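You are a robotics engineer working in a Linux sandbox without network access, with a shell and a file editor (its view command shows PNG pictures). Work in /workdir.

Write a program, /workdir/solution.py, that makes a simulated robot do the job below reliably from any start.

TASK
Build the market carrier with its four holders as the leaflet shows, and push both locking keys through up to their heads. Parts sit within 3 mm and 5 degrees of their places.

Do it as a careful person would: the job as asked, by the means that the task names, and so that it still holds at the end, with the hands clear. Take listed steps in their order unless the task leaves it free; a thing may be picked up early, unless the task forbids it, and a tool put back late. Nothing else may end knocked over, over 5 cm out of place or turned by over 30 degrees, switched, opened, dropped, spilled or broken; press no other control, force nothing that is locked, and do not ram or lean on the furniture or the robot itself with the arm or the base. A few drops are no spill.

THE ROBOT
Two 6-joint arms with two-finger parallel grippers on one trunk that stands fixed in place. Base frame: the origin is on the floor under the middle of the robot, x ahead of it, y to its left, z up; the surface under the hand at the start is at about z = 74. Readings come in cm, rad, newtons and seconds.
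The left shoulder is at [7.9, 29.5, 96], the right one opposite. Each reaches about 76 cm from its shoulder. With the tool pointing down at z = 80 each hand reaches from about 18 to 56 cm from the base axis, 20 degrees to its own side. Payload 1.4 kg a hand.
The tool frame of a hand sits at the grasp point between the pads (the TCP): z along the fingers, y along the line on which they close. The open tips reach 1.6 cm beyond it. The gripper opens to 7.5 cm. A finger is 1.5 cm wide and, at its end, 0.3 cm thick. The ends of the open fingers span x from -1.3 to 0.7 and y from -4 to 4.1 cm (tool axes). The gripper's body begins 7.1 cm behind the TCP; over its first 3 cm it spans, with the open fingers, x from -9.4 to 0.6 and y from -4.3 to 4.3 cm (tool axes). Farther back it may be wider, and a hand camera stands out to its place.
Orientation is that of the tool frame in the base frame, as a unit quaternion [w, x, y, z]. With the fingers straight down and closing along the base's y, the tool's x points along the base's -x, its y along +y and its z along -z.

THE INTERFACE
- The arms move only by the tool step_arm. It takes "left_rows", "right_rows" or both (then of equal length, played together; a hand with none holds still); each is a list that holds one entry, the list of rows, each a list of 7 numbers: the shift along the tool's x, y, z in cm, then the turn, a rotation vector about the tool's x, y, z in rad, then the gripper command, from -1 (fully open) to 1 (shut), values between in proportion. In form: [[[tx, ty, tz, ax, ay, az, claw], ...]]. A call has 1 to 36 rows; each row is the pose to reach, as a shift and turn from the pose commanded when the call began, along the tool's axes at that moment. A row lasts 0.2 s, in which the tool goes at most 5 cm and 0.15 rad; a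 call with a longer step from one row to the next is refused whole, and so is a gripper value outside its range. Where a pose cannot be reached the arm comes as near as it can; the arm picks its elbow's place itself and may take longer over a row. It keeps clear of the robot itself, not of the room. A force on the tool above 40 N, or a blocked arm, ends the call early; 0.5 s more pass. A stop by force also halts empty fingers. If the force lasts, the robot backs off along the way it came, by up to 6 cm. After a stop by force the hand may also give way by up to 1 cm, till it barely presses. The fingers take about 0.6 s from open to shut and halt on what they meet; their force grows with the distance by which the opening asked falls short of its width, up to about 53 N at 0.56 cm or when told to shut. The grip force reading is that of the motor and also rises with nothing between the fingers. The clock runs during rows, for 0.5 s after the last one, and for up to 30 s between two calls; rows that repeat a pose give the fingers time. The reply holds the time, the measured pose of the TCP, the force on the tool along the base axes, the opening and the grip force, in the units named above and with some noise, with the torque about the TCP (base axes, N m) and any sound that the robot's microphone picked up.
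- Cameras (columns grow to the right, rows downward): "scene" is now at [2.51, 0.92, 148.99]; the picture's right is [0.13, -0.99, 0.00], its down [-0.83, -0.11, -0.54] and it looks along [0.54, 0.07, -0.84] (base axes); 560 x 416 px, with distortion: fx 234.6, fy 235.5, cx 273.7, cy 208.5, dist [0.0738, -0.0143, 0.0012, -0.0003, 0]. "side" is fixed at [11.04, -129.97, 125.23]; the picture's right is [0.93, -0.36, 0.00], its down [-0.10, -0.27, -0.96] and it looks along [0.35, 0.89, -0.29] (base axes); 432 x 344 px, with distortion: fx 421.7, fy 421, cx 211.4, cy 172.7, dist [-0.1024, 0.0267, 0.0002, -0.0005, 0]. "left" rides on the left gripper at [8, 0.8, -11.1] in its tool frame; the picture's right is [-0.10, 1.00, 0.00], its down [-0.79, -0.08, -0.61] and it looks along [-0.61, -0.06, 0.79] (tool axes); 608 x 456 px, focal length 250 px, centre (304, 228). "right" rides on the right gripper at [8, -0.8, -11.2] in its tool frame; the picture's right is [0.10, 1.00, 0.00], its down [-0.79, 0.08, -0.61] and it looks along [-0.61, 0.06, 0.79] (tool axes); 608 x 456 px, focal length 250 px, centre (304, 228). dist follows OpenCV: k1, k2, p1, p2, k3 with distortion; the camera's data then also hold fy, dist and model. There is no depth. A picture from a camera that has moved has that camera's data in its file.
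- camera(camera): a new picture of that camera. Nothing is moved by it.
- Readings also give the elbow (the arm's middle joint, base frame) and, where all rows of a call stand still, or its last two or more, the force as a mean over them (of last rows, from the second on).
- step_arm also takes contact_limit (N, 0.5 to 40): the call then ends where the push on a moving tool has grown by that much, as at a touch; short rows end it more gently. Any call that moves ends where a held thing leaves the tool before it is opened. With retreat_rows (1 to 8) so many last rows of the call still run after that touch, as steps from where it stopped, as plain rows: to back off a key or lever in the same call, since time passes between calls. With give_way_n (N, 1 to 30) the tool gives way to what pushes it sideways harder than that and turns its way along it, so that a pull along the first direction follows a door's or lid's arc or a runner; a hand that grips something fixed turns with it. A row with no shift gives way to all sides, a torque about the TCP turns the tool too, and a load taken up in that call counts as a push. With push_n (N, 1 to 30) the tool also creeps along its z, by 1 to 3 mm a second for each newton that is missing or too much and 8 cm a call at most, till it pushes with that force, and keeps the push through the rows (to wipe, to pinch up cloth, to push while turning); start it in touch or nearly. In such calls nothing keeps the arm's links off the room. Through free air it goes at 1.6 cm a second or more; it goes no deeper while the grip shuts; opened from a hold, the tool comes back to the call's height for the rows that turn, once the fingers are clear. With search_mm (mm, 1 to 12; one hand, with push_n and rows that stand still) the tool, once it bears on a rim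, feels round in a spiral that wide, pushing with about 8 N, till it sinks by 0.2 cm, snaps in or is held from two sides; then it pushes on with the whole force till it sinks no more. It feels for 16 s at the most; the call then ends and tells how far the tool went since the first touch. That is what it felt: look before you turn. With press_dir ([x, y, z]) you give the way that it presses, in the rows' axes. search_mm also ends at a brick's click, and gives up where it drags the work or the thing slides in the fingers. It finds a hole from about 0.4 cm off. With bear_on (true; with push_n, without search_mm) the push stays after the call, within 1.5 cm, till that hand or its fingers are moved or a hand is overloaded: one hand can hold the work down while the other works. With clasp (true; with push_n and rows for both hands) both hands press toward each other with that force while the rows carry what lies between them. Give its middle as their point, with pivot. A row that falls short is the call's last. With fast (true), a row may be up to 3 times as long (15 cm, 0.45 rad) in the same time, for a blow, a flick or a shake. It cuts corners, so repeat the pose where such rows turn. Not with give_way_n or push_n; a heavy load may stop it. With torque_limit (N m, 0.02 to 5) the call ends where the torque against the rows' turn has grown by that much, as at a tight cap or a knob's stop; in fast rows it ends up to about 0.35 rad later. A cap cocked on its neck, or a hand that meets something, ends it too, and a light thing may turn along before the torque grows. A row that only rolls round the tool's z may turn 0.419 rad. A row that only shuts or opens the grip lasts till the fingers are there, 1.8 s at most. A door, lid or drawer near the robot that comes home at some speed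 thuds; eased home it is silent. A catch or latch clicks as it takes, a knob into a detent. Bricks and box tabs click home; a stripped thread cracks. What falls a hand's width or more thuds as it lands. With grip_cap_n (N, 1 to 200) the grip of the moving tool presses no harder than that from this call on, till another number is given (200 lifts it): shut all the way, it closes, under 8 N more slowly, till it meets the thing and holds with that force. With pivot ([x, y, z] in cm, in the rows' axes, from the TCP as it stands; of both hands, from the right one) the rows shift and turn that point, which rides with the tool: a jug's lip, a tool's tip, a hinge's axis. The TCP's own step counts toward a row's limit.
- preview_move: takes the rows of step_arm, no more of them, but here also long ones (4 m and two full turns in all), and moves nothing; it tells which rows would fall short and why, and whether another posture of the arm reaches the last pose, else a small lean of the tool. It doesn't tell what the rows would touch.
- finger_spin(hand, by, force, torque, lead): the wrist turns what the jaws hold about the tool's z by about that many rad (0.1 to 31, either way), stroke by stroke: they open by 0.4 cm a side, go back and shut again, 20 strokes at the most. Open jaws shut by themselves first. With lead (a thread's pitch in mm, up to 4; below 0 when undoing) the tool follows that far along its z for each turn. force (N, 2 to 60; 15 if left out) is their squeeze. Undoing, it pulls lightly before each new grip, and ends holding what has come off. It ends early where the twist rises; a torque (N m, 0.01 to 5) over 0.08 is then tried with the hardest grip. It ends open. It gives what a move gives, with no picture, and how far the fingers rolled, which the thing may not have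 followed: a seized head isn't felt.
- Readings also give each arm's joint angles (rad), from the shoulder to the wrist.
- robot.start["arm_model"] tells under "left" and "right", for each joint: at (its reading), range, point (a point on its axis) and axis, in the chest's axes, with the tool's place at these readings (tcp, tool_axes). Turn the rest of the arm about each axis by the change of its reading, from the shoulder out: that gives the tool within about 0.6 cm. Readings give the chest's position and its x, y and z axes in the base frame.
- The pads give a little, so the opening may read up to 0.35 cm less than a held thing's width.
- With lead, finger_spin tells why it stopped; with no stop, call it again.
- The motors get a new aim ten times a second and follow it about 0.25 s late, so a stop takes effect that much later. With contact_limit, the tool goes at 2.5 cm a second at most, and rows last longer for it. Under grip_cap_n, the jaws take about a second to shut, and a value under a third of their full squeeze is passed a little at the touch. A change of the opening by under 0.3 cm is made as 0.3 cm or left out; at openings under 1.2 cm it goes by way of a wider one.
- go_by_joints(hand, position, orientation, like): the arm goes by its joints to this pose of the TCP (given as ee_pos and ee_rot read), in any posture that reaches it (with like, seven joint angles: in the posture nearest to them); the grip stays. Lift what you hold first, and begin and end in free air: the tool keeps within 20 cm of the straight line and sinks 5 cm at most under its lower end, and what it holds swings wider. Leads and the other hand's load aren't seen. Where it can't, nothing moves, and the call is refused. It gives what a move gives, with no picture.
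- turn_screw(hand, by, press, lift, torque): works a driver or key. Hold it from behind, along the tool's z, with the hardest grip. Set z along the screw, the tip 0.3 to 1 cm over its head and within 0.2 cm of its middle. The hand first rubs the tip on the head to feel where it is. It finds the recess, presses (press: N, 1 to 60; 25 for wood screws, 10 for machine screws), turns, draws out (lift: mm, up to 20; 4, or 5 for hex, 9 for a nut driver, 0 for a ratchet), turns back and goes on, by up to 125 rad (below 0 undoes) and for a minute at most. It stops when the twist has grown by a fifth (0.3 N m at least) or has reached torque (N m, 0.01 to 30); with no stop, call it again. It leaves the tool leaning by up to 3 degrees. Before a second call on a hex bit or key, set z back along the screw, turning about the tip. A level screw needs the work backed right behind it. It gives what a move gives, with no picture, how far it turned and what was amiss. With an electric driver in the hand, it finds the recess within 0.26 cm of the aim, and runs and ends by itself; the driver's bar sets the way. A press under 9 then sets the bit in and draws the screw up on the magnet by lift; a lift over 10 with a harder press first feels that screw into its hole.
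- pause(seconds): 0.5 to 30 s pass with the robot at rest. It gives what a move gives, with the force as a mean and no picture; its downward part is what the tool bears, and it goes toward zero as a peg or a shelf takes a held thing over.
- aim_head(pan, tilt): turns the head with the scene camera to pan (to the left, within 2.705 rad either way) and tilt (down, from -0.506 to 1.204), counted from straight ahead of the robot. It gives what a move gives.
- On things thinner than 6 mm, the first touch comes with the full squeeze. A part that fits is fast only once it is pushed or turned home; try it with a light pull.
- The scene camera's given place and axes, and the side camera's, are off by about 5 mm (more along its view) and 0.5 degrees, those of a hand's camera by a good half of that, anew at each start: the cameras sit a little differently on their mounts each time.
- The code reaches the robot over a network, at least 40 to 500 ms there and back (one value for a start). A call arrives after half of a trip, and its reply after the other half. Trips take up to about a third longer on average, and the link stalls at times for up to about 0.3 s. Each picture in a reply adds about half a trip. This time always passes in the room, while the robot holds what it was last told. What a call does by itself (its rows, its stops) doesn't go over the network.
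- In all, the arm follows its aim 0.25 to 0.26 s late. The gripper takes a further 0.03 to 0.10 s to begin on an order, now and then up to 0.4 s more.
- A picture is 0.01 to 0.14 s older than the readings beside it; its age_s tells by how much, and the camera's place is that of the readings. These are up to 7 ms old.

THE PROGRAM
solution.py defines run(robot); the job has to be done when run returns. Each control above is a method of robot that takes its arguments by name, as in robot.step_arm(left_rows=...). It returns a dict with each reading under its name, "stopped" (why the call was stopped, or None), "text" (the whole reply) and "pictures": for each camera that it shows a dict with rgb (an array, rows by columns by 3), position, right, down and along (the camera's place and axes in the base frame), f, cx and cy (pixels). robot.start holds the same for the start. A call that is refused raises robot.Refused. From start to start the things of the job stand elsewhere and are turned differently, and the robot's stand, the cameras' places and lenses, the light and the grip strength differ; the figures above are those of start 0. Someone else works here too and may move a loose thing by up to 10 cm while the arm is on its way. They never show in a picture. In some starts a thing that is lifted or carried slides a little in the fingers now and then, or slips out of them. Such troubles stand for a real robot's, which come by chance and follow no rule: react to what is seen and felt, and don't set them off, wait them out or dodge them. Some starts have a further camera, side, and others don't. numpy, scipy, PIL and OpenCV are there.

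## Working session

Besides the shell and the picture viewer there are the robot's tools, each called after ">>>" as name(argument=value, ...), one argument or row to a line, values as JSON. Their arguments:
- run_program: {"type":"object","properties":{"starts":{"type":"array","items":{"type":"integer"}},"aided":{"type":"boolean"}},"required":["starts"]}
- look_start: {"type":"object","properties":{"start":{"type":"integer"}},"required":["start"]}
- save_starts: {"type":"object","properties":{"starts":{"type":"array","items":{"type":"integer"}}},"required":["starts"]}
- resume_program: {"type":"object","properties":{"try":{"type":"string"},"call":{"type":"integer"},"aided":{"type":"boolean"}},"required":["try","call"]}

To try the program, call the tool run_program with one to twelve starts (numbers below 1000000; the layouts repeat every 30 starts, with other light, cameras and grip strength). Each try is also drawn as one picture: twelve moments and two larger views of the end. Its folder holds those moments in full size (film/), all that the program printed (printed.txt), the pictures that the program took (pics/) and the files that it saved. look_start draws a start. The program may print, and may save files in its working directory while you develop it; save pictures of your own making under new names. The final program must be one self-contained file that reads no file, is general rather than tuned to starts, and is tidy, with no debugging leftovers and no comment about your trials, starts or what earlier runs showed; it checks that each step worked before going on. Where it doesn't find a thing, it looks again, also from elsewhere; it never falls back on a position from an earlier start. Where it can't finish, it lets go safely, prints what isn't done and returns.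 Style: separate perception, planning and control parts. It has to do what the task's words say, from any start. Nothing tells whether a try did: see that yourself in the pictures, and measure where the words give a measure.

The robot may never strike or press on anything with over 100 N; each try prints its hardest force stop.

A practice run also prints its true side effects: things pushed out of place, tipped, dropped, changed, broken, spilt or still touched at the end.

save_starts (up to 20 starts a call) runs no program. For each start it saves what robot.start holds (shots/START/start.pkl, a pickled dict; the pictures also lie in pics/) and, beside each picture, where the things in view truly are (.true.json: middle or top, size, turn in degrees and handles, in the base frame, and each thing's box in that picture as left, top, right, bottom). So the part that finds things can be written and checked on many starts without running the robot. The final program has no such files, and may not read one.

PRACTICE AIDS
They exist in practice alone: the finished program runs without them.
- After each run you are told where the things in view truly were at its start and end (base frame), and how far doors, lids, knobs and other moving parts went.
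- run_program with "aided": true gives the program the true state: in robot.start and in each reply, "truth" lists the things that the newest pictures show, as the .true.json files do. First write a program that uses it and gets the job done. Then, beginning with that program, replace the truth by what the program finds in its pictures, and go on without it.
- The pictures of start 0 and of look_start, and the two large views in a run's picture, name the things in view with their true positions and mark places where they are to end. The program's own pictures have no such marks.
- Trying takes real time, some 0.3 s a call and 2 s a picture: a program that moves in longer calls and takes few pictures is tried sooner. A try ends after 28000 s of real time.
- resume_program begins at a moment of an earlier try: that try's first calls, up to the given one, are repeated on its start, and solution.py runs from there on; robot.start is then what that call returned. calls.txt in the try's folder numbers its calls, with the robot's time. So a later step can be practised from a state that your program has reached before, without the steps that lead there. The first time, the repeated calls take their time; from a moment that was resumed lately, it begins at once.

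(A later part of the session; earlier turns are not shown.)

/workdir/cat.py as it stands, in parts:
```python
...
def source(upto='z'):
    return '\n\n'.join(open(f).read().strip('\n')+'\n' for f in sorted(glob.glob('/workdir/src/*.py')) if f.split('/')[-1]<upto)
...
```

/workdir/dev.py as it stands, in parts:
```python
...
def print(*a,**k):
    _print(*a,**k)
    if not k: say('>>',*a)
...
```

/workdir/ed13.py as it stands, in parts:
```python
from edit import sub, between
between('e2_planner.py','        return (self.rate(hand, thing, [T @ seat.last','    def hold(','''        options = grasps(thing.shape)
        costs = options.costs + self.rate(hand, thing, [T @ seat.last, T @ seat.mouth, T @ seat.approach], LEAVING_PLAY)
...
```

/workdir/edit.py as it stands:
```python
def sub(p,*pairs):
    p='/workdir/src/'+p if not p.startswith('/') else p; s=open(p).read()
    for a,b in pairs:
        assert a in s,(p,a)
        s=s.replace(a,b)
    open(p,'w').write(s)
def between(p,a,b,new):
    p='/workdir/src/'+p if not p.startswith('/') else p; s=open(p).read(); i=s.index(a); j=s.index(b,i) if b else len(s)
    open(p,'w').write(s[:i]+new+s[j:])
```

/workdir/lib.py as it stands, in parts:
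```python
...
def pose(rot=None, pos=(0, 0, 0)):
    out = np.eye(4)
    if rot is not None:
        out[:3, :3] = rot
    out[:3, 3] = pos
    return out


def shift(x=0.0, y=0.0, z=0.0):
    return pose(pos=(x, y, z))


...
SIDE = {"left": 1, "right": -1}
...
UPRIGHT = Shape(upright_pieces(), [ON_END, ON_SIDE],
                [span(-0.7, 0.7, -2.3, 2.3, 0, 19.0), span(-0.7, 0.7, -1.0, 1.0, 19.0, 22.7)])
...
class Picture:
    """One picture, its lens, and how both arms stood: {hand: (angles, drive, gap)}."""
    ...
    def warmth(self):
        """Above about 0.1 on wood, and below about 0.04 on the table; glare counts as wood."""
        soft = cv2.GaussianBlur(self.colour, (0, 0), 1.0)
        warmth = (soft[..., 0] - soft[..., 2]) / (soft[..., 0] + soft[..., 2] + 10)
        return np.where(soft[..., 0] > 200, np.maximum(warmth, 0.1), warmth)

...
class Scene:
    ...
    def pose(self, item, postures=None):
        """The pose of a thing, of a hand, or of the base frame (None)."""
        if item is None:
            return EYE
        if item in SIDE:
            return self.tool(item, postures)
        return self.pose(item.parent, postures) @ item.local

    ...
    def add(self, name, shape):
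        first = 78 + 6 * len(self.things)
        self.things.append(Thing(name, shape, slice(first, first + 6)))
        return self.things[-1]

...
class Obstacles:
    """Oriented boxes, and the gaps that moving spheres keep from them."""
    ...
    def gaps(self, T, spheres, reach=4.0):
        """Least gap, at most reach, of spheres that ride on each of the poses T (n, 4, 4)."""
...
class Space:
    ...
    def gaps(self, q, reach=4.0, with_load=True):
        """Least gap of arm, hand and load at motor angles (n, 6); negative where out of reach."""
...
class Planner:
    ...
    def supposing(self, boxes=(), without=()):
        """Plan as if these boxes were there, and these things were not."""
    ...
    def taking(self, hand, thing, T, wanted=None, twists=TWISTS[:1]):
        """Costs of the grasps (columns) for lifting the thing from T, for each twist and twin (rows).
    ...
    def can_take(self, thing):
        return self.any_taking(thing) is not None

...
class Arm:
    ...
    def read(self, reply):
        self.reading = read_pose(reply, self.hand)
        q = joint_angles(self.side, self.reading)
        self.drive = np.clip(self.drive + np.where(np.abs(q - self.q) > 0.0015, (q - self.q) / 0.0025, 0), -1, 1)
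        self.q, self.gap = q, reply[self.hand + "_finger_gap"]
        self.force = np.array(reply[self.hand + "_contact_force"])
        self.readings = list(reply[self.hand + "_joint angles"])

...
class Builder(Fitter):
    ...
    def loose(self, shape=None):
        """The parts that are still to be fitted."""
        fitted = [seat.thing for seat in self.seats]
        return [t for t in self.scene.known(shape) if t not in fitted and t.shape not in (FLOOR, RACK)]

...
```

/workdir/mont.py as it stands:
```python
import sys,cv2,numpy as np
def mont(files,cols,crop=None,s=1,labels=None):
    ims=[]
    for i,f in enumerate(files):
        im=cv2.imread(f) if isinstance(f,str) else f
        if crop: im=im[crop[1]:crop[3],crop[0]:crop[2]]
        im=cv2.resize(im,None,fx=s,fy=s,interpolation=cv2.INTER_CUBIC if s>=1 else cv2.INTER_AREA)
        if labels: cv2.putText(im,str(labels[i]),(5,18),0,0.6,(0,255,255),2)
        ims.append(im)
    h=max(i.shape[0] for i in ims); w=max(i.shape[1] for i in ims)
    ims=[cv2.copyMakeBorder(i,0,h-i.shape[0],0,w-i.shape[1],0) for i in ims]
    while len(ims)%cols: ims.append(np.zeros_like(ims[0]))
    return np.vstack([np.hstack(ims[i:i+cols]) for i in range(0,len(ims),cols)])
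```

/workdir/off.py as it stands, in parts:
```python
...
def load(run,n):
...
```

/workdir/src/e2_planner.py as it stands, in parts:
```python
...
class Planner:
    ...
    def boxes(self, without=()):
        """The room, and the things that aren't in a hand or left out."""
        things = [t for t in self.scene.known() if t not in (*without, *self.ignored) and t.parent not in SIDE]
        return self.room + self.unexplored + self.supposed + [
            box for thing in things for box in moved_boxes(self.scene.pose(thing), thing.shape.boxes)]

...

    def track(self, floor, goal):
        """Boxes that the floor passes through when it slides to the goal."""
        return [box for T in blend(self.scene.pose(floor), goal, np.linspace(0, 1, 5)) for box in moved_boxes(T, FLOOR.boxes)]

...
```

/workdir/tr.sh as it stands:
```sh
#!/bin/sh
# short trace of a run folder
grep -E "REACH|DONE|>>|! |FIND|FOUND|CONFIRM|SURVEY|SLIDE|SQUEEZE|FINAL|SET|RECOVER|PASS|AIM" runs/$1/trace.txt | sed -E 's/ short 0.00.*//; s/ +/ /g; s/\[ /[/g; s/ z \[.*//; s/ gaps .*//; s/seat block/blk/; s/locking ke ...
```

>>> run_program(
  starts=[7,8,16,25,1,4],
  aided=true,
)

```text
start 7: the program crashed; ended at 636 s after 335 calls; force stops 0; side effects: cr holder0 is still touched; picture: runs/026_start7/film.png
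truly, at the start (base frame, cm): carrier floor middle [56.0, 1.5, 74.9], turned -90.0 degrees; long divider middle [54.8, -19.3, 77.4], turned 0.0 degrees; long divider middle [54.8, -23.5, 77.4], turned 0.0 degrees; long divider middle [54.8, -27.7, 77.4], turned 0.0 degrees; cross divider middle [54.8, -31.9, 77.0], turned 0.0 degrees; carrier upright middle [55.8, -45.9, 74.7], turned 99.0 degrees; locking key middle [34.9, 9.7, 74.9], turned 167.0 degrees; carrier upright middle [73.8, -42.6, 74.7], turned 121.0 degrees; locking key middle [33.3, -6.3, 74.9], turned 145.0 degrees; handle bar middle [40.6, 1.5, 74.8], turned -90.0 degrees; stall card middle [39.9, -25.6, 77.9], turned -90.0 degrees; seat block middle [57.9, 47.0, 75.6], turned 139.0 degrees; market holder middle [46.2, 48.5, 81.9], turned 106.0 degrees; seat block middle [38.5, 32.2, 75.6], turned 144.0 degrees; market holder middle [52.1, 34.9, 81.9], turned 175.0 degrees; seat block middle [34.3, 42.5, 75.6], turned -152.0 degrees
truly, at the end (base frame, cm): carrier floor middle [46.8, 1.2, 74.9], turned -86.0 degrees; long divider middle [54.8, -19.3, 77.4], turned 0.0 degrees; long divider middle [54.8, -23.5, 77.4], turned 0.0 degrees; long divider middle [54.8, -27.7, 77.4], turned 0.0 degrees; cross divider middle [54.8, -31.9, 77.0], turned 0.0 degrees; carrier upright middle [55.8, -45.9, 74.7], turned 99.0 degrees; locking key middle [40.5, -46.7, 74.9], turned 103.0 degrees; carrier upright middle [73.8, -42.6, 74.7], turned 121.0 degrees; locking key middle [31.8, 12.6, 74.9], turned -99.0 degrees; handle bar middle [33.2, -38.1, 74.8], turned 93.0 degrees; stall card middle [39.9, -25.6, 77.9], turned -90.0 degrees; seat block middle [57.9, 47.0, 75.6], turned 139.0 degrees;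 market holder middle [45.8, 48.1, 84.9], turned 107.0 degrees; seat block middle [52.2, -4.1, 76.4], turned 94.0 degrees; market holder middle [52.1, 34.9, 81.9], turned 175.0 degrees; seat block middle [42.3, -4.7, 76.4], turned 94.0 degrees
Mishap: a thing was not where it had been
Mishap: a thing was not where it had been
Mishap: the holder can't be seen in the fingers
calls 335 t 634.8
Traceback (most recent call last):
  File "solution.py", line 3262, in run
    try: _run(spy)
         ~~~~^^^^^
  File "solution.py", line 3147, in run
    builder.build()
    ~~~~~~~~~~~~~^^
  File "solution.py", line 3132, in build
    self.persist(self.fill_all, self.seats[:count + 1])
    ~~~~~~~~~~~~^^^^^^^^^^^^^^^^^^^^^^^^^^^^^^^^^^^^^^^
  File "solution.py", line 3073, in persist
    self.recover()
    ~~~~~~~~~~~~^^
  File "solution.py", line 3182, in g
    r=f(s,*a,**k)
  File "solution.py", line 3058, in recover
    self.scene.put(hold.thing, None, self.planner.landing(hold.thing), lying(3, 1))
                                     ^^^^^^^^^^^^^^^^^^^^
AttributeError: 'Planner' object has no attribute 'landing'

start 8: the program crashed; ended at 702 s after 387 calls; force stops 0; side effects: none; picture: runs/026_start8/film.png
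truly, at the start (base frame, cm): carrier floor middle [52.9, 0.5, 74.9], turned -89.0 degrees; long divider middle [49.6, -18.2, 77.4], turned -1.0 degrees; long divider middle [49.5, -22.4, 77.4], turned -1.0 degrees; long divider middle [49.4, -26.6, 77.4], turned -1.0 degrees; cross divider middle [49.3, -30.9, 77.0], turned -1.0 degrees; carrier upright middle [63.7, -33.9, 85.3], turned 168.0 degrees; locking key middle [28.9, 22.8, 74.9], turned 112.0 degrees; carrier upright middle [37.8, -29.2, 78.6], turned 92.0 degrees; locking key middle [30.2, -7.1, 74.9], turned -122.0 degrees; handle bar middle [37.0, 1.2, 74.8], turned -84.0 degrees; stall card middle [34.6, -24.0, 77.9], turned -92.0 degrees; seat block middle [36.7, 23.0, 75.6], turned 77.0 degrees; market holder middle [50.1, 40.9, 81.9], turned 28.0 degrees; seat block middle [36.0, 48.7, 75.6], turned 8.0 degrees; market holder middle [46.1, 24.5, 81.9], turned 3.0 degrees; seat block middle [36.2, 36.1, 75.6], turned 20.0 degrees
truly, at the end (base frame, cm): carrier floor middle [46.4, -0.2, 74.9], turned -93.0 degrees; long divider middle [55.8, -0.7, 77.4], turned 87.0 degrees; long divider middle [48.8, -22.4, 78.2], turned -1.0 degrees; long divider middle [49.4, -26.6, 77.4], turned -2.0 degrees; cross divider middle [49.3, -30.9, 77.0], turned -1.0 degrees; carrier upright middle [63.7, -33.9, 85.3], turned 168.0 degrees; locking key middle [28.9, 22.8, 74.9], turned 112.0 degrees; carrier upright middle [38.1, -44.2, 76.3], turned 90.0 degrees; locking key middle [30.2, -7.1, 74.9], turned -122.0 degrees; handle bar middle [27.8, -24.9, 74.8], turned -89.0 degrees; stall card middle [34.6, -24.0, 77.9], turned -92.0 degrees; seat block middle [41.7, 5.6, 76.4], turned 87.0 degrees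; market holder middle [50.1, 40.9, 81.9], turned 28.0 degrees; seat block middle [51.6, 5.1, 76.4], turned -93.0 degrees; market holder middle [46.7, 19.7, 81.9], turned 5.0 degrees; seat block middle [41.1, -5.6, 76.4], turned -93.0 degrees
Mishap: a thing was not where it had been
Mishap: the long divider's seat is out of reach
Mishap: the long divider has left the fingers
calls 387 t 701.9
Traceback (most recent call last):
  File "solution.py", line 3262, in run
    try: _run(spy)
         ~~~~^^^^^
  File "solution.py", line 3147, in run
    builder.build()
    ~~~~~~~~~~~~~^^
  File "solution.py", line 3132, in build
    self.persist(self.fill_all, self.seats[:count + 1])
    ~~~~~~~~~~~~^^^^^^^^^^^^^^^^^^^^^^^^^^^^^^^^^^^^^^^
  File "solution.py", line 3073, in persist
    self.recover()
    ~~~~~~~~~~~~^^
  File "solution.py", line 3182, in g
    r=f(s,*a,**k)
  File "solution.py", line 3058, in recover
    self.scene.put(hold.thing, None, self.planner.landing(hold.thing), lying(3, 1))
                                     ^^^^^^^^^^^^^^^^^^^^
AttributeError: 'Planner' object has no attribute 'landing'

start 16: the program crashed; ended at 901 s after 544 calls; force stops 0; side effects: none; picture: runs/026_start16/film.png
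truly, at the start (base frame, cm): carrier floor middle [50.8, 5.8, 74.9], turned -90.0 degrees; long divider middle [43.4, -15.8, 77.4], turned 6.0 degrees; long divider middle [43.9, -20.0, 77.4], turned 6.0 degrees; long divider middle [44.3, -24.2, 77.4], turned 6.0 degrees; cross divider middle [44.8, -28.3, 77.0], turned 6.0 degrees; carrier upright middle [66.3, -3.7, 74.7], turned -62.0 degrees; locking key middle [36.3, 34.0, 74.9], turned 1.0 degrees; carrier upright middle [67.2, -21.3, 85.3], turned -36.0 degrees; locking key middle [29.0, 24.5, 74.9], turned -23.0 degrees; handle bar middle [33.8, 6.6, 74.8], turned -82.0 degrees; stall card middle [29.3, -23.7, 77.9], turned -84.0 degrees; seat block middle [38.6, 28.6, 75.6], turned 94.0 degrees; market holder middle [51.3, 42.4, 81.9], turned -8.0 degrees; seat block middle [39.3, 40.0, 75.6], turned -91.0 degrees; market holder middle [48.0, 27.3, 81.9], turned 2.0 degrees; seat block middle [33.0, 50.8, 75.6], turned 128.0 degrees
truly, at the end (base frame, cm): carrier floor middle [44.6, 8.4, 74.9], turned -88.0 degrees; long divider middle [54.0, 8.7, 77.4], turned 92.0 degrees; long divider middle [44.6, 8.4, 77.4], turned 92.0 degrees; long divider middle [35.2, 8.2, 77.4], turned 92.0 degrees; cross divider middle [44.7, 8.4, 77.8], turned 1.0 degrees; carrier upright middle [66.3, -3.7, 74.7], turned -62.0 degrees; locking key middle [36.3, 34.0, 74.9], turned 1.0 degrees; carrier upright middle [67.2, -21.3, 85.3], turned -36.0 degrees; locking key middle [29.0, 24.5, 74.9], turned -23.0 degrees; handle bar middle [40.5, -43.5, 74.8], turned -171.0 degrees; stall card middle [29.3, -23.7, 77.9], turned -84.0 degrees; seat block middle [39.4, 13.8, 76.4], turned 92.0 degrees; market holder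 middle [49.6, 3.0, 83.7], turned 1.0 degrees; seat block middle [39.8, 2.6, 76.4], turned -88.0 degrees; market holder middle [49.3, 14.3, 83.7], turned 2.0 degrees; seat block middle [49.4, 14.2, 76.4], turned 92.0 degrees
Mishap: a thing was not where it had been
Mishap: the left arm was stopped
calls 544 t 901.5
Traceback (most recent call last):
  File "solution.py", line 3262, in run
    try: _run(spy)
         ~~~~^^^^^
  File "solution.py", line 3147, in run
    builder.build()
    ~~~~~~~~~~~~~^^
  File "solution.py", line 3132, in build
    self.persist(self.fill_all, self.seats[:count + 1])
    ~~~~~~~~~~~~^^^^^^^^^^^^^^^^^^^^^^^^^^^^^^^^^^^^^^^
  File "solution.py", line 3073, in persist
    self.recover()
    ~~~~~~~~~~~~^^
  File "solution.py", line 3182, in g
    r=f(s,*a,**k)
  File "solution.py", line 3058, in recover
    self.scene.put(hold.thing, None, self.planner.landing(hold.thing), lying(3, 1))
                                     ^^^^^^^^^^^^^^^^^^^^
AttributeError: 'Planner' object has no attribute 'landing'

start 25: the program ran to its end; ended at 1452 s after 725 calls; force stops 0; side effects: none; picture: runs/026_start25/film.png
truly, at the start (base frame, cm): carrier floor middle [45.2, 2.4, 74.9], turned -89.0 degrees; long divider middle [47.5, -20.2, 77.4], turned -10.0 degrees; long divider middle [46.8, -24.4, 77.4], turned -10.0 degrees; long divider middle [46.1, -28.5, 77.4], turned -10.0 degrees; cross divider middle [45.4, -32.6, 77.0], turned -10.0 degrees; carrier upright middle [28.6, -13.7, 76.3], turned 94.0 degrees; locking key middle [21.6, 4.0, 74.9], turned 77.0 degrees; carrier upright middle [61.3, -17.8, 75.4], turned -160.0 degrees; locking key middle [22.2, -6.9, 74.9], turned 90.0 degrees; handle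 bar middle [27.6, 0.7, 74.8], turned -86.0 degrees; stall card middle [31.8, -24.0, 77.9], turned -99.0 degrees; seat block middle [29.1, 35.3, 75.6], turned -170.0 degrees; market holder middle [39.4, 36.7, 81.9], turned -19.0 degrees; seat block middle [46.9, 50.6, 75.6], turned -39.0 degrees; market holder middle [33.9, 23.8, 81.9], turned 0.0 degrees; seat block middle [29.1, 48.9, 75.6], turned -94.0 degrees
truly, at the end (base frame, cm): carrier floor middle [45.2, 2.4, 74.9], turned -89.0 degrees; long divider middle [54.6, 2.5, 77.4], turned -89.0 degrees; long divider middle [45.2, 2.3, 77.4], turned 91.0 degrees; long divider middle [35.9, 2.1, 77.4], turned 91.0 degrees; cross divider middle [45.2, 2.3, 77.8], turned 1.0 degrees; carrier upright middle [39.8, -47.0, 74.7], turned 5.0 degrees; locking key middle [21.6, 4.0, 74.9], turned 77.0 degrees; carrier upright middle [61.4, -17.8, 75.4], turned -160.0 degrees; locking key middle [22.2, -6.9, 74.9], turned 90.0 degrees; handle bar middle [27.6, 0.7, 74.8], turned -86.0 degrees; stall card middle [31.8, -24.0, 77.9], turned -100.0 degrees; seat block middle [50.1, 8.1, 76.4], turned 91.0 degrees; market holder middle [39.9, 8.0, 83.7], turned 1.0 degrees; seat block middle [40.3, -3.3, 76.4], turned 91.0 degrees; market holder middle [50.2, 8.3, 83.7], turned -179.0 degrees; seat block middle [50.3, -3.1, 76.4], turned 91.0 degrees
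Mishap: the fingers missed the seat block
Mishap: a thing was not where it had been
Mishap: no way to take a upright
Mishap: no way to take a upright
Mishap: no way to take a upright
Mishap: no way to take a upright
Mishap: no way to take a upright
Mishap: no way to take a upright
Mishap: no way to take a upright
Mishap: no way to take a upright
Mishap: no way to take a upright
Not finished: no way to take a upright. Still to be fitted: upright, upright, handle bar, locking key, locking key, stall card.
calls 725 t 1437.5

start 1: the program crashed; ended at 217 s after 96 calls; force stops 0; side effects: none; picture: runs/026_start1/film.png
truly, at the start (base frame, cm): carrier floor middle [51.7, 4.8, 74.9], turned -90.0 degrees; long divider middle [43.1, -15.4, 77.4], turned 0.0 degrees; long divider middle [43.1, -19.6, 77.4], turned 0.0 degrees; long divider middle [43.1, -23.8, 77.4], turned 0.0 degrees; cross divider middle [43.1, -28.0, 77.0], turned 0.0 degrees; carrier upright middle [61.2, -38.5, 85.3], turned -14.0 degrees; locking key middle [28.4, 15.2, 74.9], turned 33.0 degrees; carrier upright middle [53.8, -41.2, 85.3], turned 158.0 degrees; locking key middle [28.7, -1.5, 74.9], turned 10.0 degrees; handle bar middle [35.0, 7.1, 74.8], turned -88.0 degrees; stall card middle [28.3, -21.7, 77.9], turned -90.0 degrees; market holder middle [47.9, 41.3, 81.9], turned -2.0 degrees; seat block middle [38.4, 44.3, 75.6], turned 19.0 degrees; market holder middle [44.5, 26.4, 81.9], turned -18.0 degrees; seat block middle [36.4, 52.9, 75.6], turned 40.0 degrees; market holder middle [57.5, 27.6, 81.9], turned -1.0 degrees
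truly, at the end (base frame, cm): carrier floor middle [51.6, 4.8, 74.9], turned -90.0 degrees; long divider middle [43.1, -15.4, 77.4], turned 0.0 degrees; long divider middle [43.1, -19.6, 77.4], turned 0.0 degrees; long divider middle [43.1, -23.8, 77.4], turned 0.0 degrees; cross divider middle [43.1, -28.0, 77.0], turned 0.0 degrees; carrier upright middle [61.2, -38.5, 85.3], turned -14.0 degrees; locking key middle [28.4, 15.2, 74.9], turned 33.0 degrees; carrier upright middle [53.8, -41.2, 85.3], turned 158.0 degrees; locking key middle [28.7, -1.5, 74.9], turned 10.0 degrees; handle bar middle [35.0, 7.1, 74.8], turned -88.0 degrees; stall card middle [28.3, -21.7, 77.9], turned -90.0 degrees; seat block middle [59.4, 43.9, 75.6], turned -68.0 degrees; market holder middle [47.9, 41.3, 81.9], turned -2.0 degrees; seat block middle [38.4, 44.3, 75.6], turned 19.0 degrees; market holder middle [44.5, 26.4, 81.9], turned -18.0 degrees; seat block middle [56.6, -0.8, 76.4], turned -90.0 degrees
Mishap: the left arm was stopped
calls 96 t 216.8
Traceback (most recent call last):
  File "solution.py", line 3262, in run
    try: _run(spy)
         ~~~~^^^^^
  File "solution.py", line 3147, in run
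    builder.build()
    ~~~~~~~~~~~~~^^
  File "solution.py", line 3132, in build
    self.persist(self.fill_all, self.seats[:count + 1])
    ~~~~~~~~~~~~^^^^^^^^^^^^^^^^^^^^^^^^^^^^^^^^^^^^^^^
  File "solution.py", line 3073, in persist
    self.recover()
    ~~~~~~~~~~~~^^
  File "solution.py", line 3182, in g
    r=f(s,*a,**k)
  File "solution.py", line 3058, in recover
    self.scene.put(hold.thing, None, self.planner.landing(hold.thing), lying(3, 1))
                                     ^^^^^^^^^^^^^^^^^^^^
AttributeError: 'Planner' object has no attribute 'landing'

start 4: the program ran to its end; ended at 1652 s after 883 calls; force stops 0; side effects: none; picture: runs/026_start4/film.png
truly, at the start (base frame, cm): carrier floor middle [57.3, 2.4, 74.9], turned -84.0 degrees; long divider middle [54.4, -19.4, 77.4], turned -4.0 degrees; long divider middle [54.1, -23.6, 77.4], turned -4.0 degrees; long divider middle [53.8, -27.8, 77.4], turned -4.0 degrees; cross divider middle [53.5, -32.0, 77.0], turned -4.0 degrees; carrier upright middle [53.5, -44.0, 85.3], turned 98.0 degrees; locking key middle [32.8, -7.4, 74.9], turned 27.0 degrees; carrier upright middle [69.2, -17.8, 85.3], turned 177.0 degrees; locking key middle [33.9, 19.4, 74.9], turned 155.0 degrees; handle bar middle [39.7, 1.0, 74.8], turned -87.0 degrees; stall card middle [39.1, -24.6, 77.9], turned -94.0 degrees; seat block middle [35.4, 28.6, 75.6], turned -7.0 degrees; market holder middle [48.0, 38.3, 81.9], turned -7.0 degrees; seat block middle [37.6, 37.1, 75.6], turned -115.0 degrees; market holder middle [45.4, 24.8, 81.9], turned -17.0 degrees; seat block middle [62.8, 48.7, 75.6], turned -30.0 degrees
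truly, at the end (base frame, cm): carrier floor middle [48.3, 0.3, 74.9], turned -86.0 degrees; long divider middle [48.3, 0.3, 77.4], turned 94.0 degrees; long divider middle [38.9, -0.3, 77.4], turned 94.0 degrees; long divider middle [57.7, 0.9, 77.4], turned 94.0 degrees; cross divider middle [48.2, 0.3, 77.8], turned 4.0 degrees; carrier upright middle [47.5, 12.1, 85.8], turned 94.0 degrees; locking key middle [47.5, 11.8, 96.1], turned 94.0 degrees; carrier upright middle [49.0, -11.4, 85.8], turned -86.0 degrees; locking key middle [49.0, -11.1, 96.2], turned -86.0 degrees; handle bar middle [48.2, 0.4, 94.4], turned -86.0 degrees; stall card middle [48.2, 0.3, 96.7], turned -86.0 degrees; seat block middle [43.7, -5.5, 76.4], turned -86.0 degrees; market holder middle [53.4, -4.8, 83.7], turned 4.0 degrees; seat block middle [53.6, -4.9, 76.4], turned -86.0 degrees; market holder middle [52.7, 6.3, 83.7], turned 4.0 degrees; seat block middle [42.9, 5.6, 76.4], turned -87.0 degrees
calls 883 t 1651.5
```

```bash
cd /workdir && grep -c "def landing" src/e2_planner.py; cat > lint.py <<'EOF'
# names and attributes that are used but never defined, and ones defined but never used
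import ast,builtins,cat,numpy as np,cv2,itertools,functools,contextlib,dataclasses,collections
from scipy.spatial import cKDTree,ConvexHull
from scipy.spatial.transform import Rotation
src=cat.source(); tree=ast.parse(src); defs=set(); uses=collections.Counter(); attrs=set(); names=set()
for n in ast.walk(tree):
    if isinstance(n,(ast.FunctionDef,ast.ClassDef)): defs.add(n.name)
    elif isinstance(n,ast.arg): defs.add(n.arg)
    elif isinstance(n,ast.alias): defs.add(n.asname or n.name)
    elif isinstance(n,ast.ExceptHandler) and n.name: defs.add(n.name)
    elif isinstance(n,ast.Name): (names.add(n.id),uses.update([n.id])) if isinstance(n.ctx,ast.Load) else defs.add(n.id)
    elif isinstance(n,ast.Attribute): (attrs.add(n.attr),uses.update([n.attr])) if isinstance(n.ctx,ast.Load) else defs.add(n.attr)
ext=set(sum([dir(o) for o in(np,np.ndarray,np.linalg,np.random,np.random.Generator,np.add,cv2,itertools,functools,contextlib,dataclasses,cKDTree,Rotation,dict,list,str)],[]))|{'equations','Refused','step_arm','go_by_joints','aim_head','pause','preview_move'}
print('undefined',names-defs-set(dir(builtins)),attrs-defs-ext,'unused',{d for d in defs if not uses[d] and not d.startswith('_')}-{'run'},'long lines',sum(len(l)>140 for l in src.split('\n')))
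EOF
python3 - <<'EOF'
from edit import sub
if 'def landing' not in open('/workdir/src/e2_planner.py').read():
  sub('e2_planner.py',('''    def track(self, floor, goal):''','''    def landing(self, thing):
        """About where a thing that has left a hand comes down."""
        fall = np.array([shift(z=-depth) for depth in np.arange(0, 60, 0.5)]) @ self.scene.pose(thing)
        return fall[(Obstacles(self.boxes([thing])).gaps(fall, thing.shape.spheres) < 0).argmax()]

    def track(self, floor, goal):'''))
EOF
python3 lint.py; ./tr.sh 026_start25 150 | grep -v "ok1$" | head -30
```

```text
0
undefined set() set() unused {'TOOL_DOWN', 'doubt'} long lines 2

 AIM #5 right [35. -30. 116.]
 CONFIRM? upright [61.3 -17.4 75.4] up [-0.94 -0.34 0. ]
 AIM #47 right [62. -7. 93.]
 CONFIRMED True [61.3, -17.8, 75.4] -160.0 90 [74.0, 76.8]
 CONFIRM? upright [28.6 -13.4 76.3] up [-0.98 0.16 0.12]
 CONFIRMED True [28.6, -13.7, 76.3] 94.0 83 [73.8, 78.7]
SURVEY #60 missing [] off [] least seen [(5, 'block'), (7, 'block')]
#60 upright [31.1 -11.4 77.8] right c2.72 w4.6 [0.3 0. 15. ] SET [28.7 -47.7 74.7] up0
#128 blk [44.5 49.1 76.7] left c8.73 w5.3 [0. -2.3 2.1]
 AIM #130 left [35. 30. 115.]
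>> Mishap: the fingers missed the blk
RECOVER #146
#148 blk [44.5 49.1 76.7] left c8.70 w5.3 [0. -2.3 2.1]
FIND #152 blk [46.5 51.2 74. ]
 CONFIRM? blk [38.2 51.1 75.6] up [0. 0. 1.]
 CONFIRMED True [38.6, 50.5, 75.6] -44.0 0 [74.0, 77.2]
 FOUND [38.2 51.1 74. ] up1.0
>> Mishap: a thing was not where it had been
RECOVER #169
#171 blk [28.8 36. 76.9] left c0.74 w5.3 [0. 0. 2.1] SET [25.5 34.9 74. ] up1
#236 holder [39.8 41.5 87.8] left c0.56 w0.7 [4.2 0. 13.2]
 AIM #238 left [35. 30. 116.] SET [27.7 40.2 74. ] up1
#266 blk [38.5 50.6 76.7] left c4.83 w4.4 [0. 0. 2.1] SET [44.2 48.6 74. ] up1
#335 holder [33. 19.9 87.8] left c0.55 w0.7 [4.2 0. 13.2] SET [42.1 41.3 74. ] up1
#480 long [47.1 -28.2 79.3] right c0.69 w0.8 [1.6 0. 3.7]
#561 holder [52.3 29.5 87.6] left c0.56 w0.7 [0. 3.5 13.2]
#639 holder [59.1 42.5 87.6] left c0.47 w0.7 [0. 3.5 13.2]
>> Mishap: no way to take a upright
RECOVER #714
```

```bash
cd /workdir && for s in 7 8 16 4; do echo "== $s AIM $(grep -c AIM runs/026_start$s/trace.txt)"; ./tr.sh 026_start$s 130 | grep -v "ok1$" | grep -v AIM | grep -vE "^#[0-9]+ [a-z ]+\[[^]]*\] (left|right) c[0-9.]+ w[0-9.]+ \[[^]]*\]$"; done
```

```text
== 7 AIM 1

 CONFIRM? upright [55.4 -46.3 74.7] up [1. 0. -0.]
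 CONFIRMED True [55.8, -45.9, 74.7] 99.0 90 [74.0, 75.4]
 CONFIRM? upright [73.4 -43. 74.7] up [-1. -0. 0.]
 CONFIRMED True [73.8, -42.6, 74.7] 121.0 90 [74.0, 75.4]
SURVEY #58 missing [] off [] least seen [(4, 'block'), (5, 'g key')]
#58 handle bar [40.3 1. 76.2] right c1.36 w3.4 [0. 0. 1.3] SET [32.9 -38.4 74. ] up1
FIND #91 holder [47.9 22.7 74. ]
 CONFIRM? holder [56.1 24.2 81.9] up [0. 0. 1.]
 CONFIRMED True
 FOUND [56.1 24.2 74. ] up1.0
>> Mishap: a thing was not where it had been
RECOVER #108
#110 key [35.8 8.5 76.8] right c0.84 w1.9 [-1. 0. 2.2] SET [40.3 -47.4 74. ] up1
#134 key [34.2 -7.2 76.7] left c1.10 w1.9 [-1. 0. 1.9] SET [31.3 33.8 74. ] up1
FIND #155 holder [46.1 48.4 74. ]
 CONFIRM? holder [46.1 48.4 81.9] up [0. 0. 1.]
 CONFIRMED True [46.2, 48.5, 81.9] 106.0 0 [74.0, 89.8]
 FOUND [46.1 48.4 74. ] up1.0
>> Mishap: a thing was not where it had been
RECOVER #173 SET [31.7 12.9 74. ] up1
SLIDE [45. -0.4 74. ]
>> Mishap: the holder can't be seen in the fingers
RECOVER #334
>> calls 335 t 634.8

== 8 AIM 2

 CONFIRM? upright [37.8 -29.4 78.6] up [0.66 0.76 -0.01]
 CONFIRMED True [37.8, -29.2, 78.6] 92.0 90 [76.4, 80.7]
SURVEY #49 missing [] off [] least seen [(5, 'block'), (6, 'g key')]
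#49 upright [35.1 -30.7 80.1] right c0.86 w1.4 [0. 1.2 9. ] SET [26.7 -44.4 76.3] up0
#74 handle bar [37.1 0.7 76.2] right c1.29 w3.4 [0. 0. 1.3] SET [27.8 -25.1 74. ] up1
SLIDE [45. 0.2 74. ]
FIND #236 holder [46.3 24.5 74. ]
 CONFIRM? holder [46.9 19.6 81.9] up [0. 0. 1.]
 CONFIRMED True [46.7, 19.7, 81.9] 5.0 0 [74.0, 89.8]
 FOUND [46.9 19.6 74. ] up1.0
>> Mishap: a thing was not where it had been
RECOVER #254
>> Mishap: the long's seat is out of reach
RECOVER #317 SET [32. 11.5 74. ] up1
>> Mishap: the long has left the fingers
RECOVER #387
>> calls 387 t 701.9

== 16 AIM 0

 CONFIRM? upright [66.7 -3.5 74.7] up [1. 0. 0.]
 CONFIRMED True [66.3, -3.7, 74.7] -62.0 90 [74.0, 75.4]
SURVEY #49 missing [] off [] least seen [(4, 'block'), (5, 'block')]
#49 handle bar [34.1 6.3 76.1] right c1.36 w3.4 [0. 0. 1.4] SET [40.6 -43.5 74. ] up1
SLIDE [45. 4.1 74. ]
FIND #85 carrier floor [51.1 5.9 74. ]
 FOUND [44.9 8.5 74. ] up1.0
>> Mishap: a thing was not where it had been
RECOVER #89
#358 cross [41.7 -28.6 78.6] right c1.12 w0.7 [2.6 0. 3. ] ok2
#528 holder [77.2 36.4 87.7] left c1.80 w0.7 [-4.3 -1.8 13.8] SET [48.7 44. 74. ] up1
 ! 544 stopped in row 11 (left hand): the held thing left the tool; the commanded pose is now the measured one {'stopped in row 11
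>> Mishap: the left arm was stopped
RECOVER #544
>> calls 544 t 901.5

== 4 AIM 2

SURVEY #40 missing [] off [] least seen [(6, 'block'), (6, 'block')]
#40 handle bar [39.6 0.3 75.9] right c1.57 w3.4 [0. 0. 1.4] SET [45. -49.9 74. ] up1
SLIDE [47. 0.8 74. ]
#238 long [54.5 -28. 79.3] right c0.72 w0.8 [-1.6 0. 3.7] SET [31.1 -23.3 74. ] up1
#691 key [30.9 -7.5 76.6] left c1.36 w1.9 [-1. 0. 2.2] ok97.1]
SQUEEZE short 2.42
#733 key [46.9 9.8 98. ] left c0.65 w3.4 [-0.3 0. 2.2] ok0.04
#752 key [35.1 18.8 76.9] left c0.95 w1.9 [-1. 0. 2.1] SET [33.5 20. 74. ] up1
#780 key [34.1 20. 75.6] right c2.08 w1.6 [-1.4 0. 1.4] ok97.2]
SQUEEZE short 2.51
#816 key [48.1 -9.5 97.8] right c0.63 w3.4 [-0.3 0. 2. ] ok0.02
FINAL [] upr[0.0 -0.0 -0.0|0.1 0.1 -0.1] upr[0.0 0.0 -0.0|-0.0 0.1 0.1] bar[0.6 -0.1 0.4|-0.3 -0.0 -0.1] key[0.1 -0.2 0.3|-0.0 -0.
>> calls 883 t 1651.5
```

```bash
cd /workdir && tail -n 12 runs/026_start7/trace.txt | cut -c1-130; grep -B9 "seat is out" runs/026_start8/trace.txt | cut -c1-140; grep -A8 "REACH.*holder.*w3.2" runs/026_start4/trace.txt | grep -E "REACH|held|at " | cut -c1-140; python3 - <<'EOF'
import glob,cv2,re
from mont import mont
o=sorted(glob.glob('runs/026_start7/o*.jpg'))[-2]
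w=sorted(glob.glob('runs/026*/w*.jpg'),key=lambda f:f.split('/')[-1])[::-1][:8:2]; ims=[]
for f in w:
    im=cv2.normalize(cv2.imread(f),None,0,255,32)
    for a in range(-2,3):
        for z in range(6,12): cv2.circle(im,(int((a+2.5)*50),int((11.5-z)*50)),1,(0,0,255),-1)
    ims.append(im)
a=mont([o,sorted(glob.glob('runs/026_start25/o*.jpg'))[0]],2,s=.42); b=mont(ims,4)
import numpy as np
cv2.imwrite('v.jpg',np.vstack([a[:,:1000],b]),[1,85])
EOF
```

```text
    o130s 86/103 fl 140/161 #319
    o131l 136/182 fl - #321
    o132s 47/56 fl 140/161 #322
    o133l 142/175 fl - #324
    o134s 35/38 fl 141/162 #325
    at [0.5 -0.3 -0.1|0.1 -0.2 -0.1]
    o135l MISS fl - !hol #333
    o136l MISS fl - !hol #334
>> Mishap: the holder can't be seen in the fingers
RECOVER #334
    o137l MISS fl - !hol #335
>> calls 335 t 634.8
    o123r 40/58 fl 101/124 #308
    held [-1.4 0.1 -0.5|-1.0 -0.2 1.0] gap 0.66
  INSERT [ 0.  -9.4  1. ] z [ 0.   0.7 -0.7]
    o124r 41/58 fl 126/135 #310 [-37.0 -22.5 112.4|-2.7 2.6 -16.8]  
    o125s 28/34 fl 128/146 #311 [-36.7 -22.6 112.3|-2.8 2.7 -16.8]  
    o126r 44/59 fl 157/191 #313 [-5.3 -1.3 44.6|0.1 0.4 -0.8]  
    o127s 28/35 fl 125/145 #314 [-5.1 -1.4 44.9|0.1 0.2 -0.8]  
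    o128r 40/59 fl 156/192 #316 [-4.7 -1.8 45.1|0.0 0.2 -0.5]  
    o129l 91/107 fl 147/154 #317 [-4.5 -1.8 45.4|0.0 0.3 -0.5]  
>> Mishap: the long divider's seat is out of reach
REACH #535 t1002 holder [78.8 38.  82.4] left c4.59 w3.2 [-2.6  3.2  8.5] z [ 1.   0.1 -0.3]
    at [-1.8 -0.0 -0.7|0.3 -0.2 -0.2]
    held [-0.5 0.4 1.1|-0.1 1.5 0.5] gap 2.98
```

View /workdir/v.jpg

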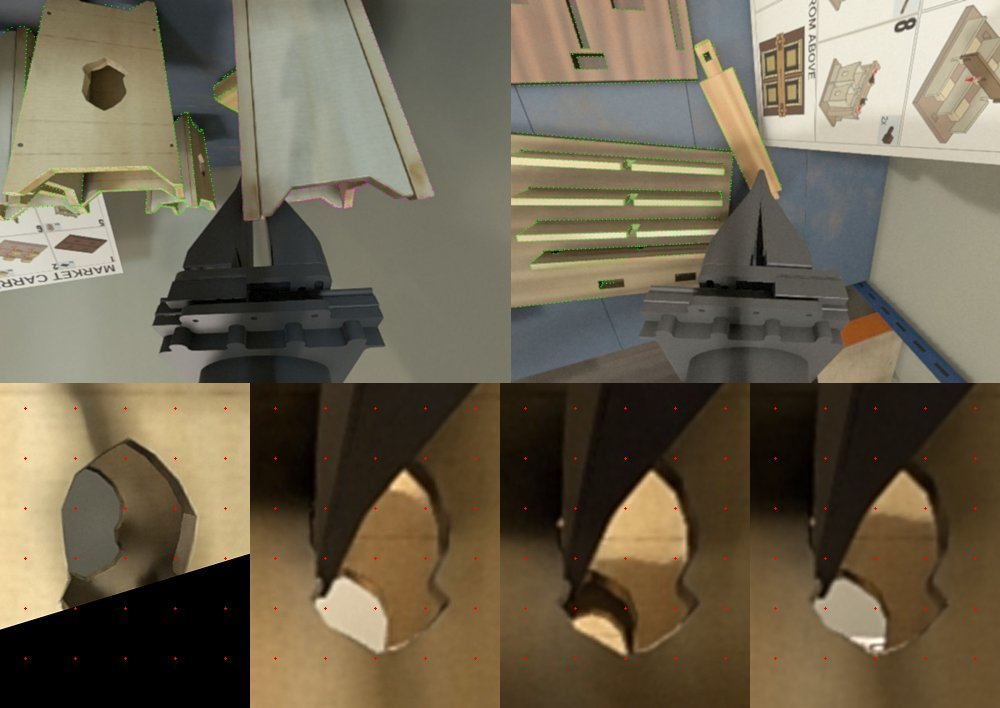

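```bash
cd /workdir && grep "REACH.*long" runs/026_start8/trace.txt | cut -c1-110; grep -h "REACH" runs/02[456]*/trace.txt | grep -oE "t[0-9]+ [a-z ]+\[.* c[0-9.]+" | sed -E 's/t[0-9]+ //; s/\[.*\] (left|right) c//' | awk '{c=$NF; $NF=""; n[$0]++; if(c>3) h[$0]++; if(c>4.5) g[$0]++} END{for(k in n) print k,n[k],h[k]+0,g[k]+0}'; cat > c2.py <<'EOF'
from off import *
out=[]
for s in sorted(int(d[6:]) for d in glob.glob('shots/*')):
    st=pickle.load(open('shots/%d/start.pkl'%s,'rb')); r=[]
    for cam in ('left','right'):
        p=Picture(cam,st['pictures'][cam],None); w=p.warmth[:230]; t=w[w<.04]
        r.append('%d/%d'%tuple(100*np.percentile(t,(30,85))))
    out.append('%d:%s'%(s,','.join(r)))
print(*out)
x=load('026_start25',714); th=[t for t in x.loose(UPRIGHT) if t.local[0,3]>50][0]; P=x.planner
for name,wo in(('all',[]),('no rack',[x.stock.rack]),('no carrier',[s.thing for s in x.seats if s.thing])):
    with P.supposing(without=wo): print(name,{h:np.sort(P.taking(h,th,th.local).ravel())[:3] for h in SIDE},P.can_take(th))
EOF
python3 c2.py
```

```text
REACH #294 t548 long divider [ 50.5 -18.5  79.1] right c1.74 w0.8 [1.6 0.  3.7] z [ 0.7 -0.  -0.7]
REACH #335 t621 long divider [30.9  8.1 78.1] right c1.68 w0.8 [-3.   0.   3.7] z [ 0.2  0.7 -0.7]
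REACH #374 t676 long divider [ 47.3 -22.6  79.3] right c0.70 w0.8 [-1.6  0.   3.7] z [ 0.5 -0.  -0.9]
stall card  11 0 0
long divider  60 3 1
holder  79 3 2
seat block  109 21 12
handle bar  29 1 0
cross divider  14 0 0
carrier floor  16 0 0
locking key  64 1 1
upright  26 1 0
0:-5/0,-4/0 1:-6/0,-11/0 2:-2/2,-6/0 3:-5/0,-9/2 4:-7/-1,-7/0 5:-7/-1,-10/-3 6:-4/0,-8/0 7:-7/-1,-12/0 8:-12/-2,-10/1 9:-6/0,-5/0 12:-6/2,-8/0 13:-9/-1,-9/2 14:-9/-2,-6/0 15:-13/-5,-9/1 16:-12/-2,-14/1 17:-5/0,-7/0 19:-7/0,-8/0 20:-12/-2,-12/0 21:-8/-2,-8/0 22:-9/-3,-13/-2 23:-7/0,-9/-1 24:-6/0,-8/0 25:-6/0,-8/-1 26:-8/2,-10/-1 28:-7/-1,-4/1 29:-4/0,-7/0 40:-9/1,-9/2 41:-12/-3,-10/0
all {'left': array([inf, inf, inf]), 'right': array([inf, inf, inf])} False
no rack {'left': array([inf, inf, inf]), 'right': array([inf, inf, inf])} False
no carrier {'left': array([inf, inf, inf]), 'right': array([inf, inf, inf])} False
```

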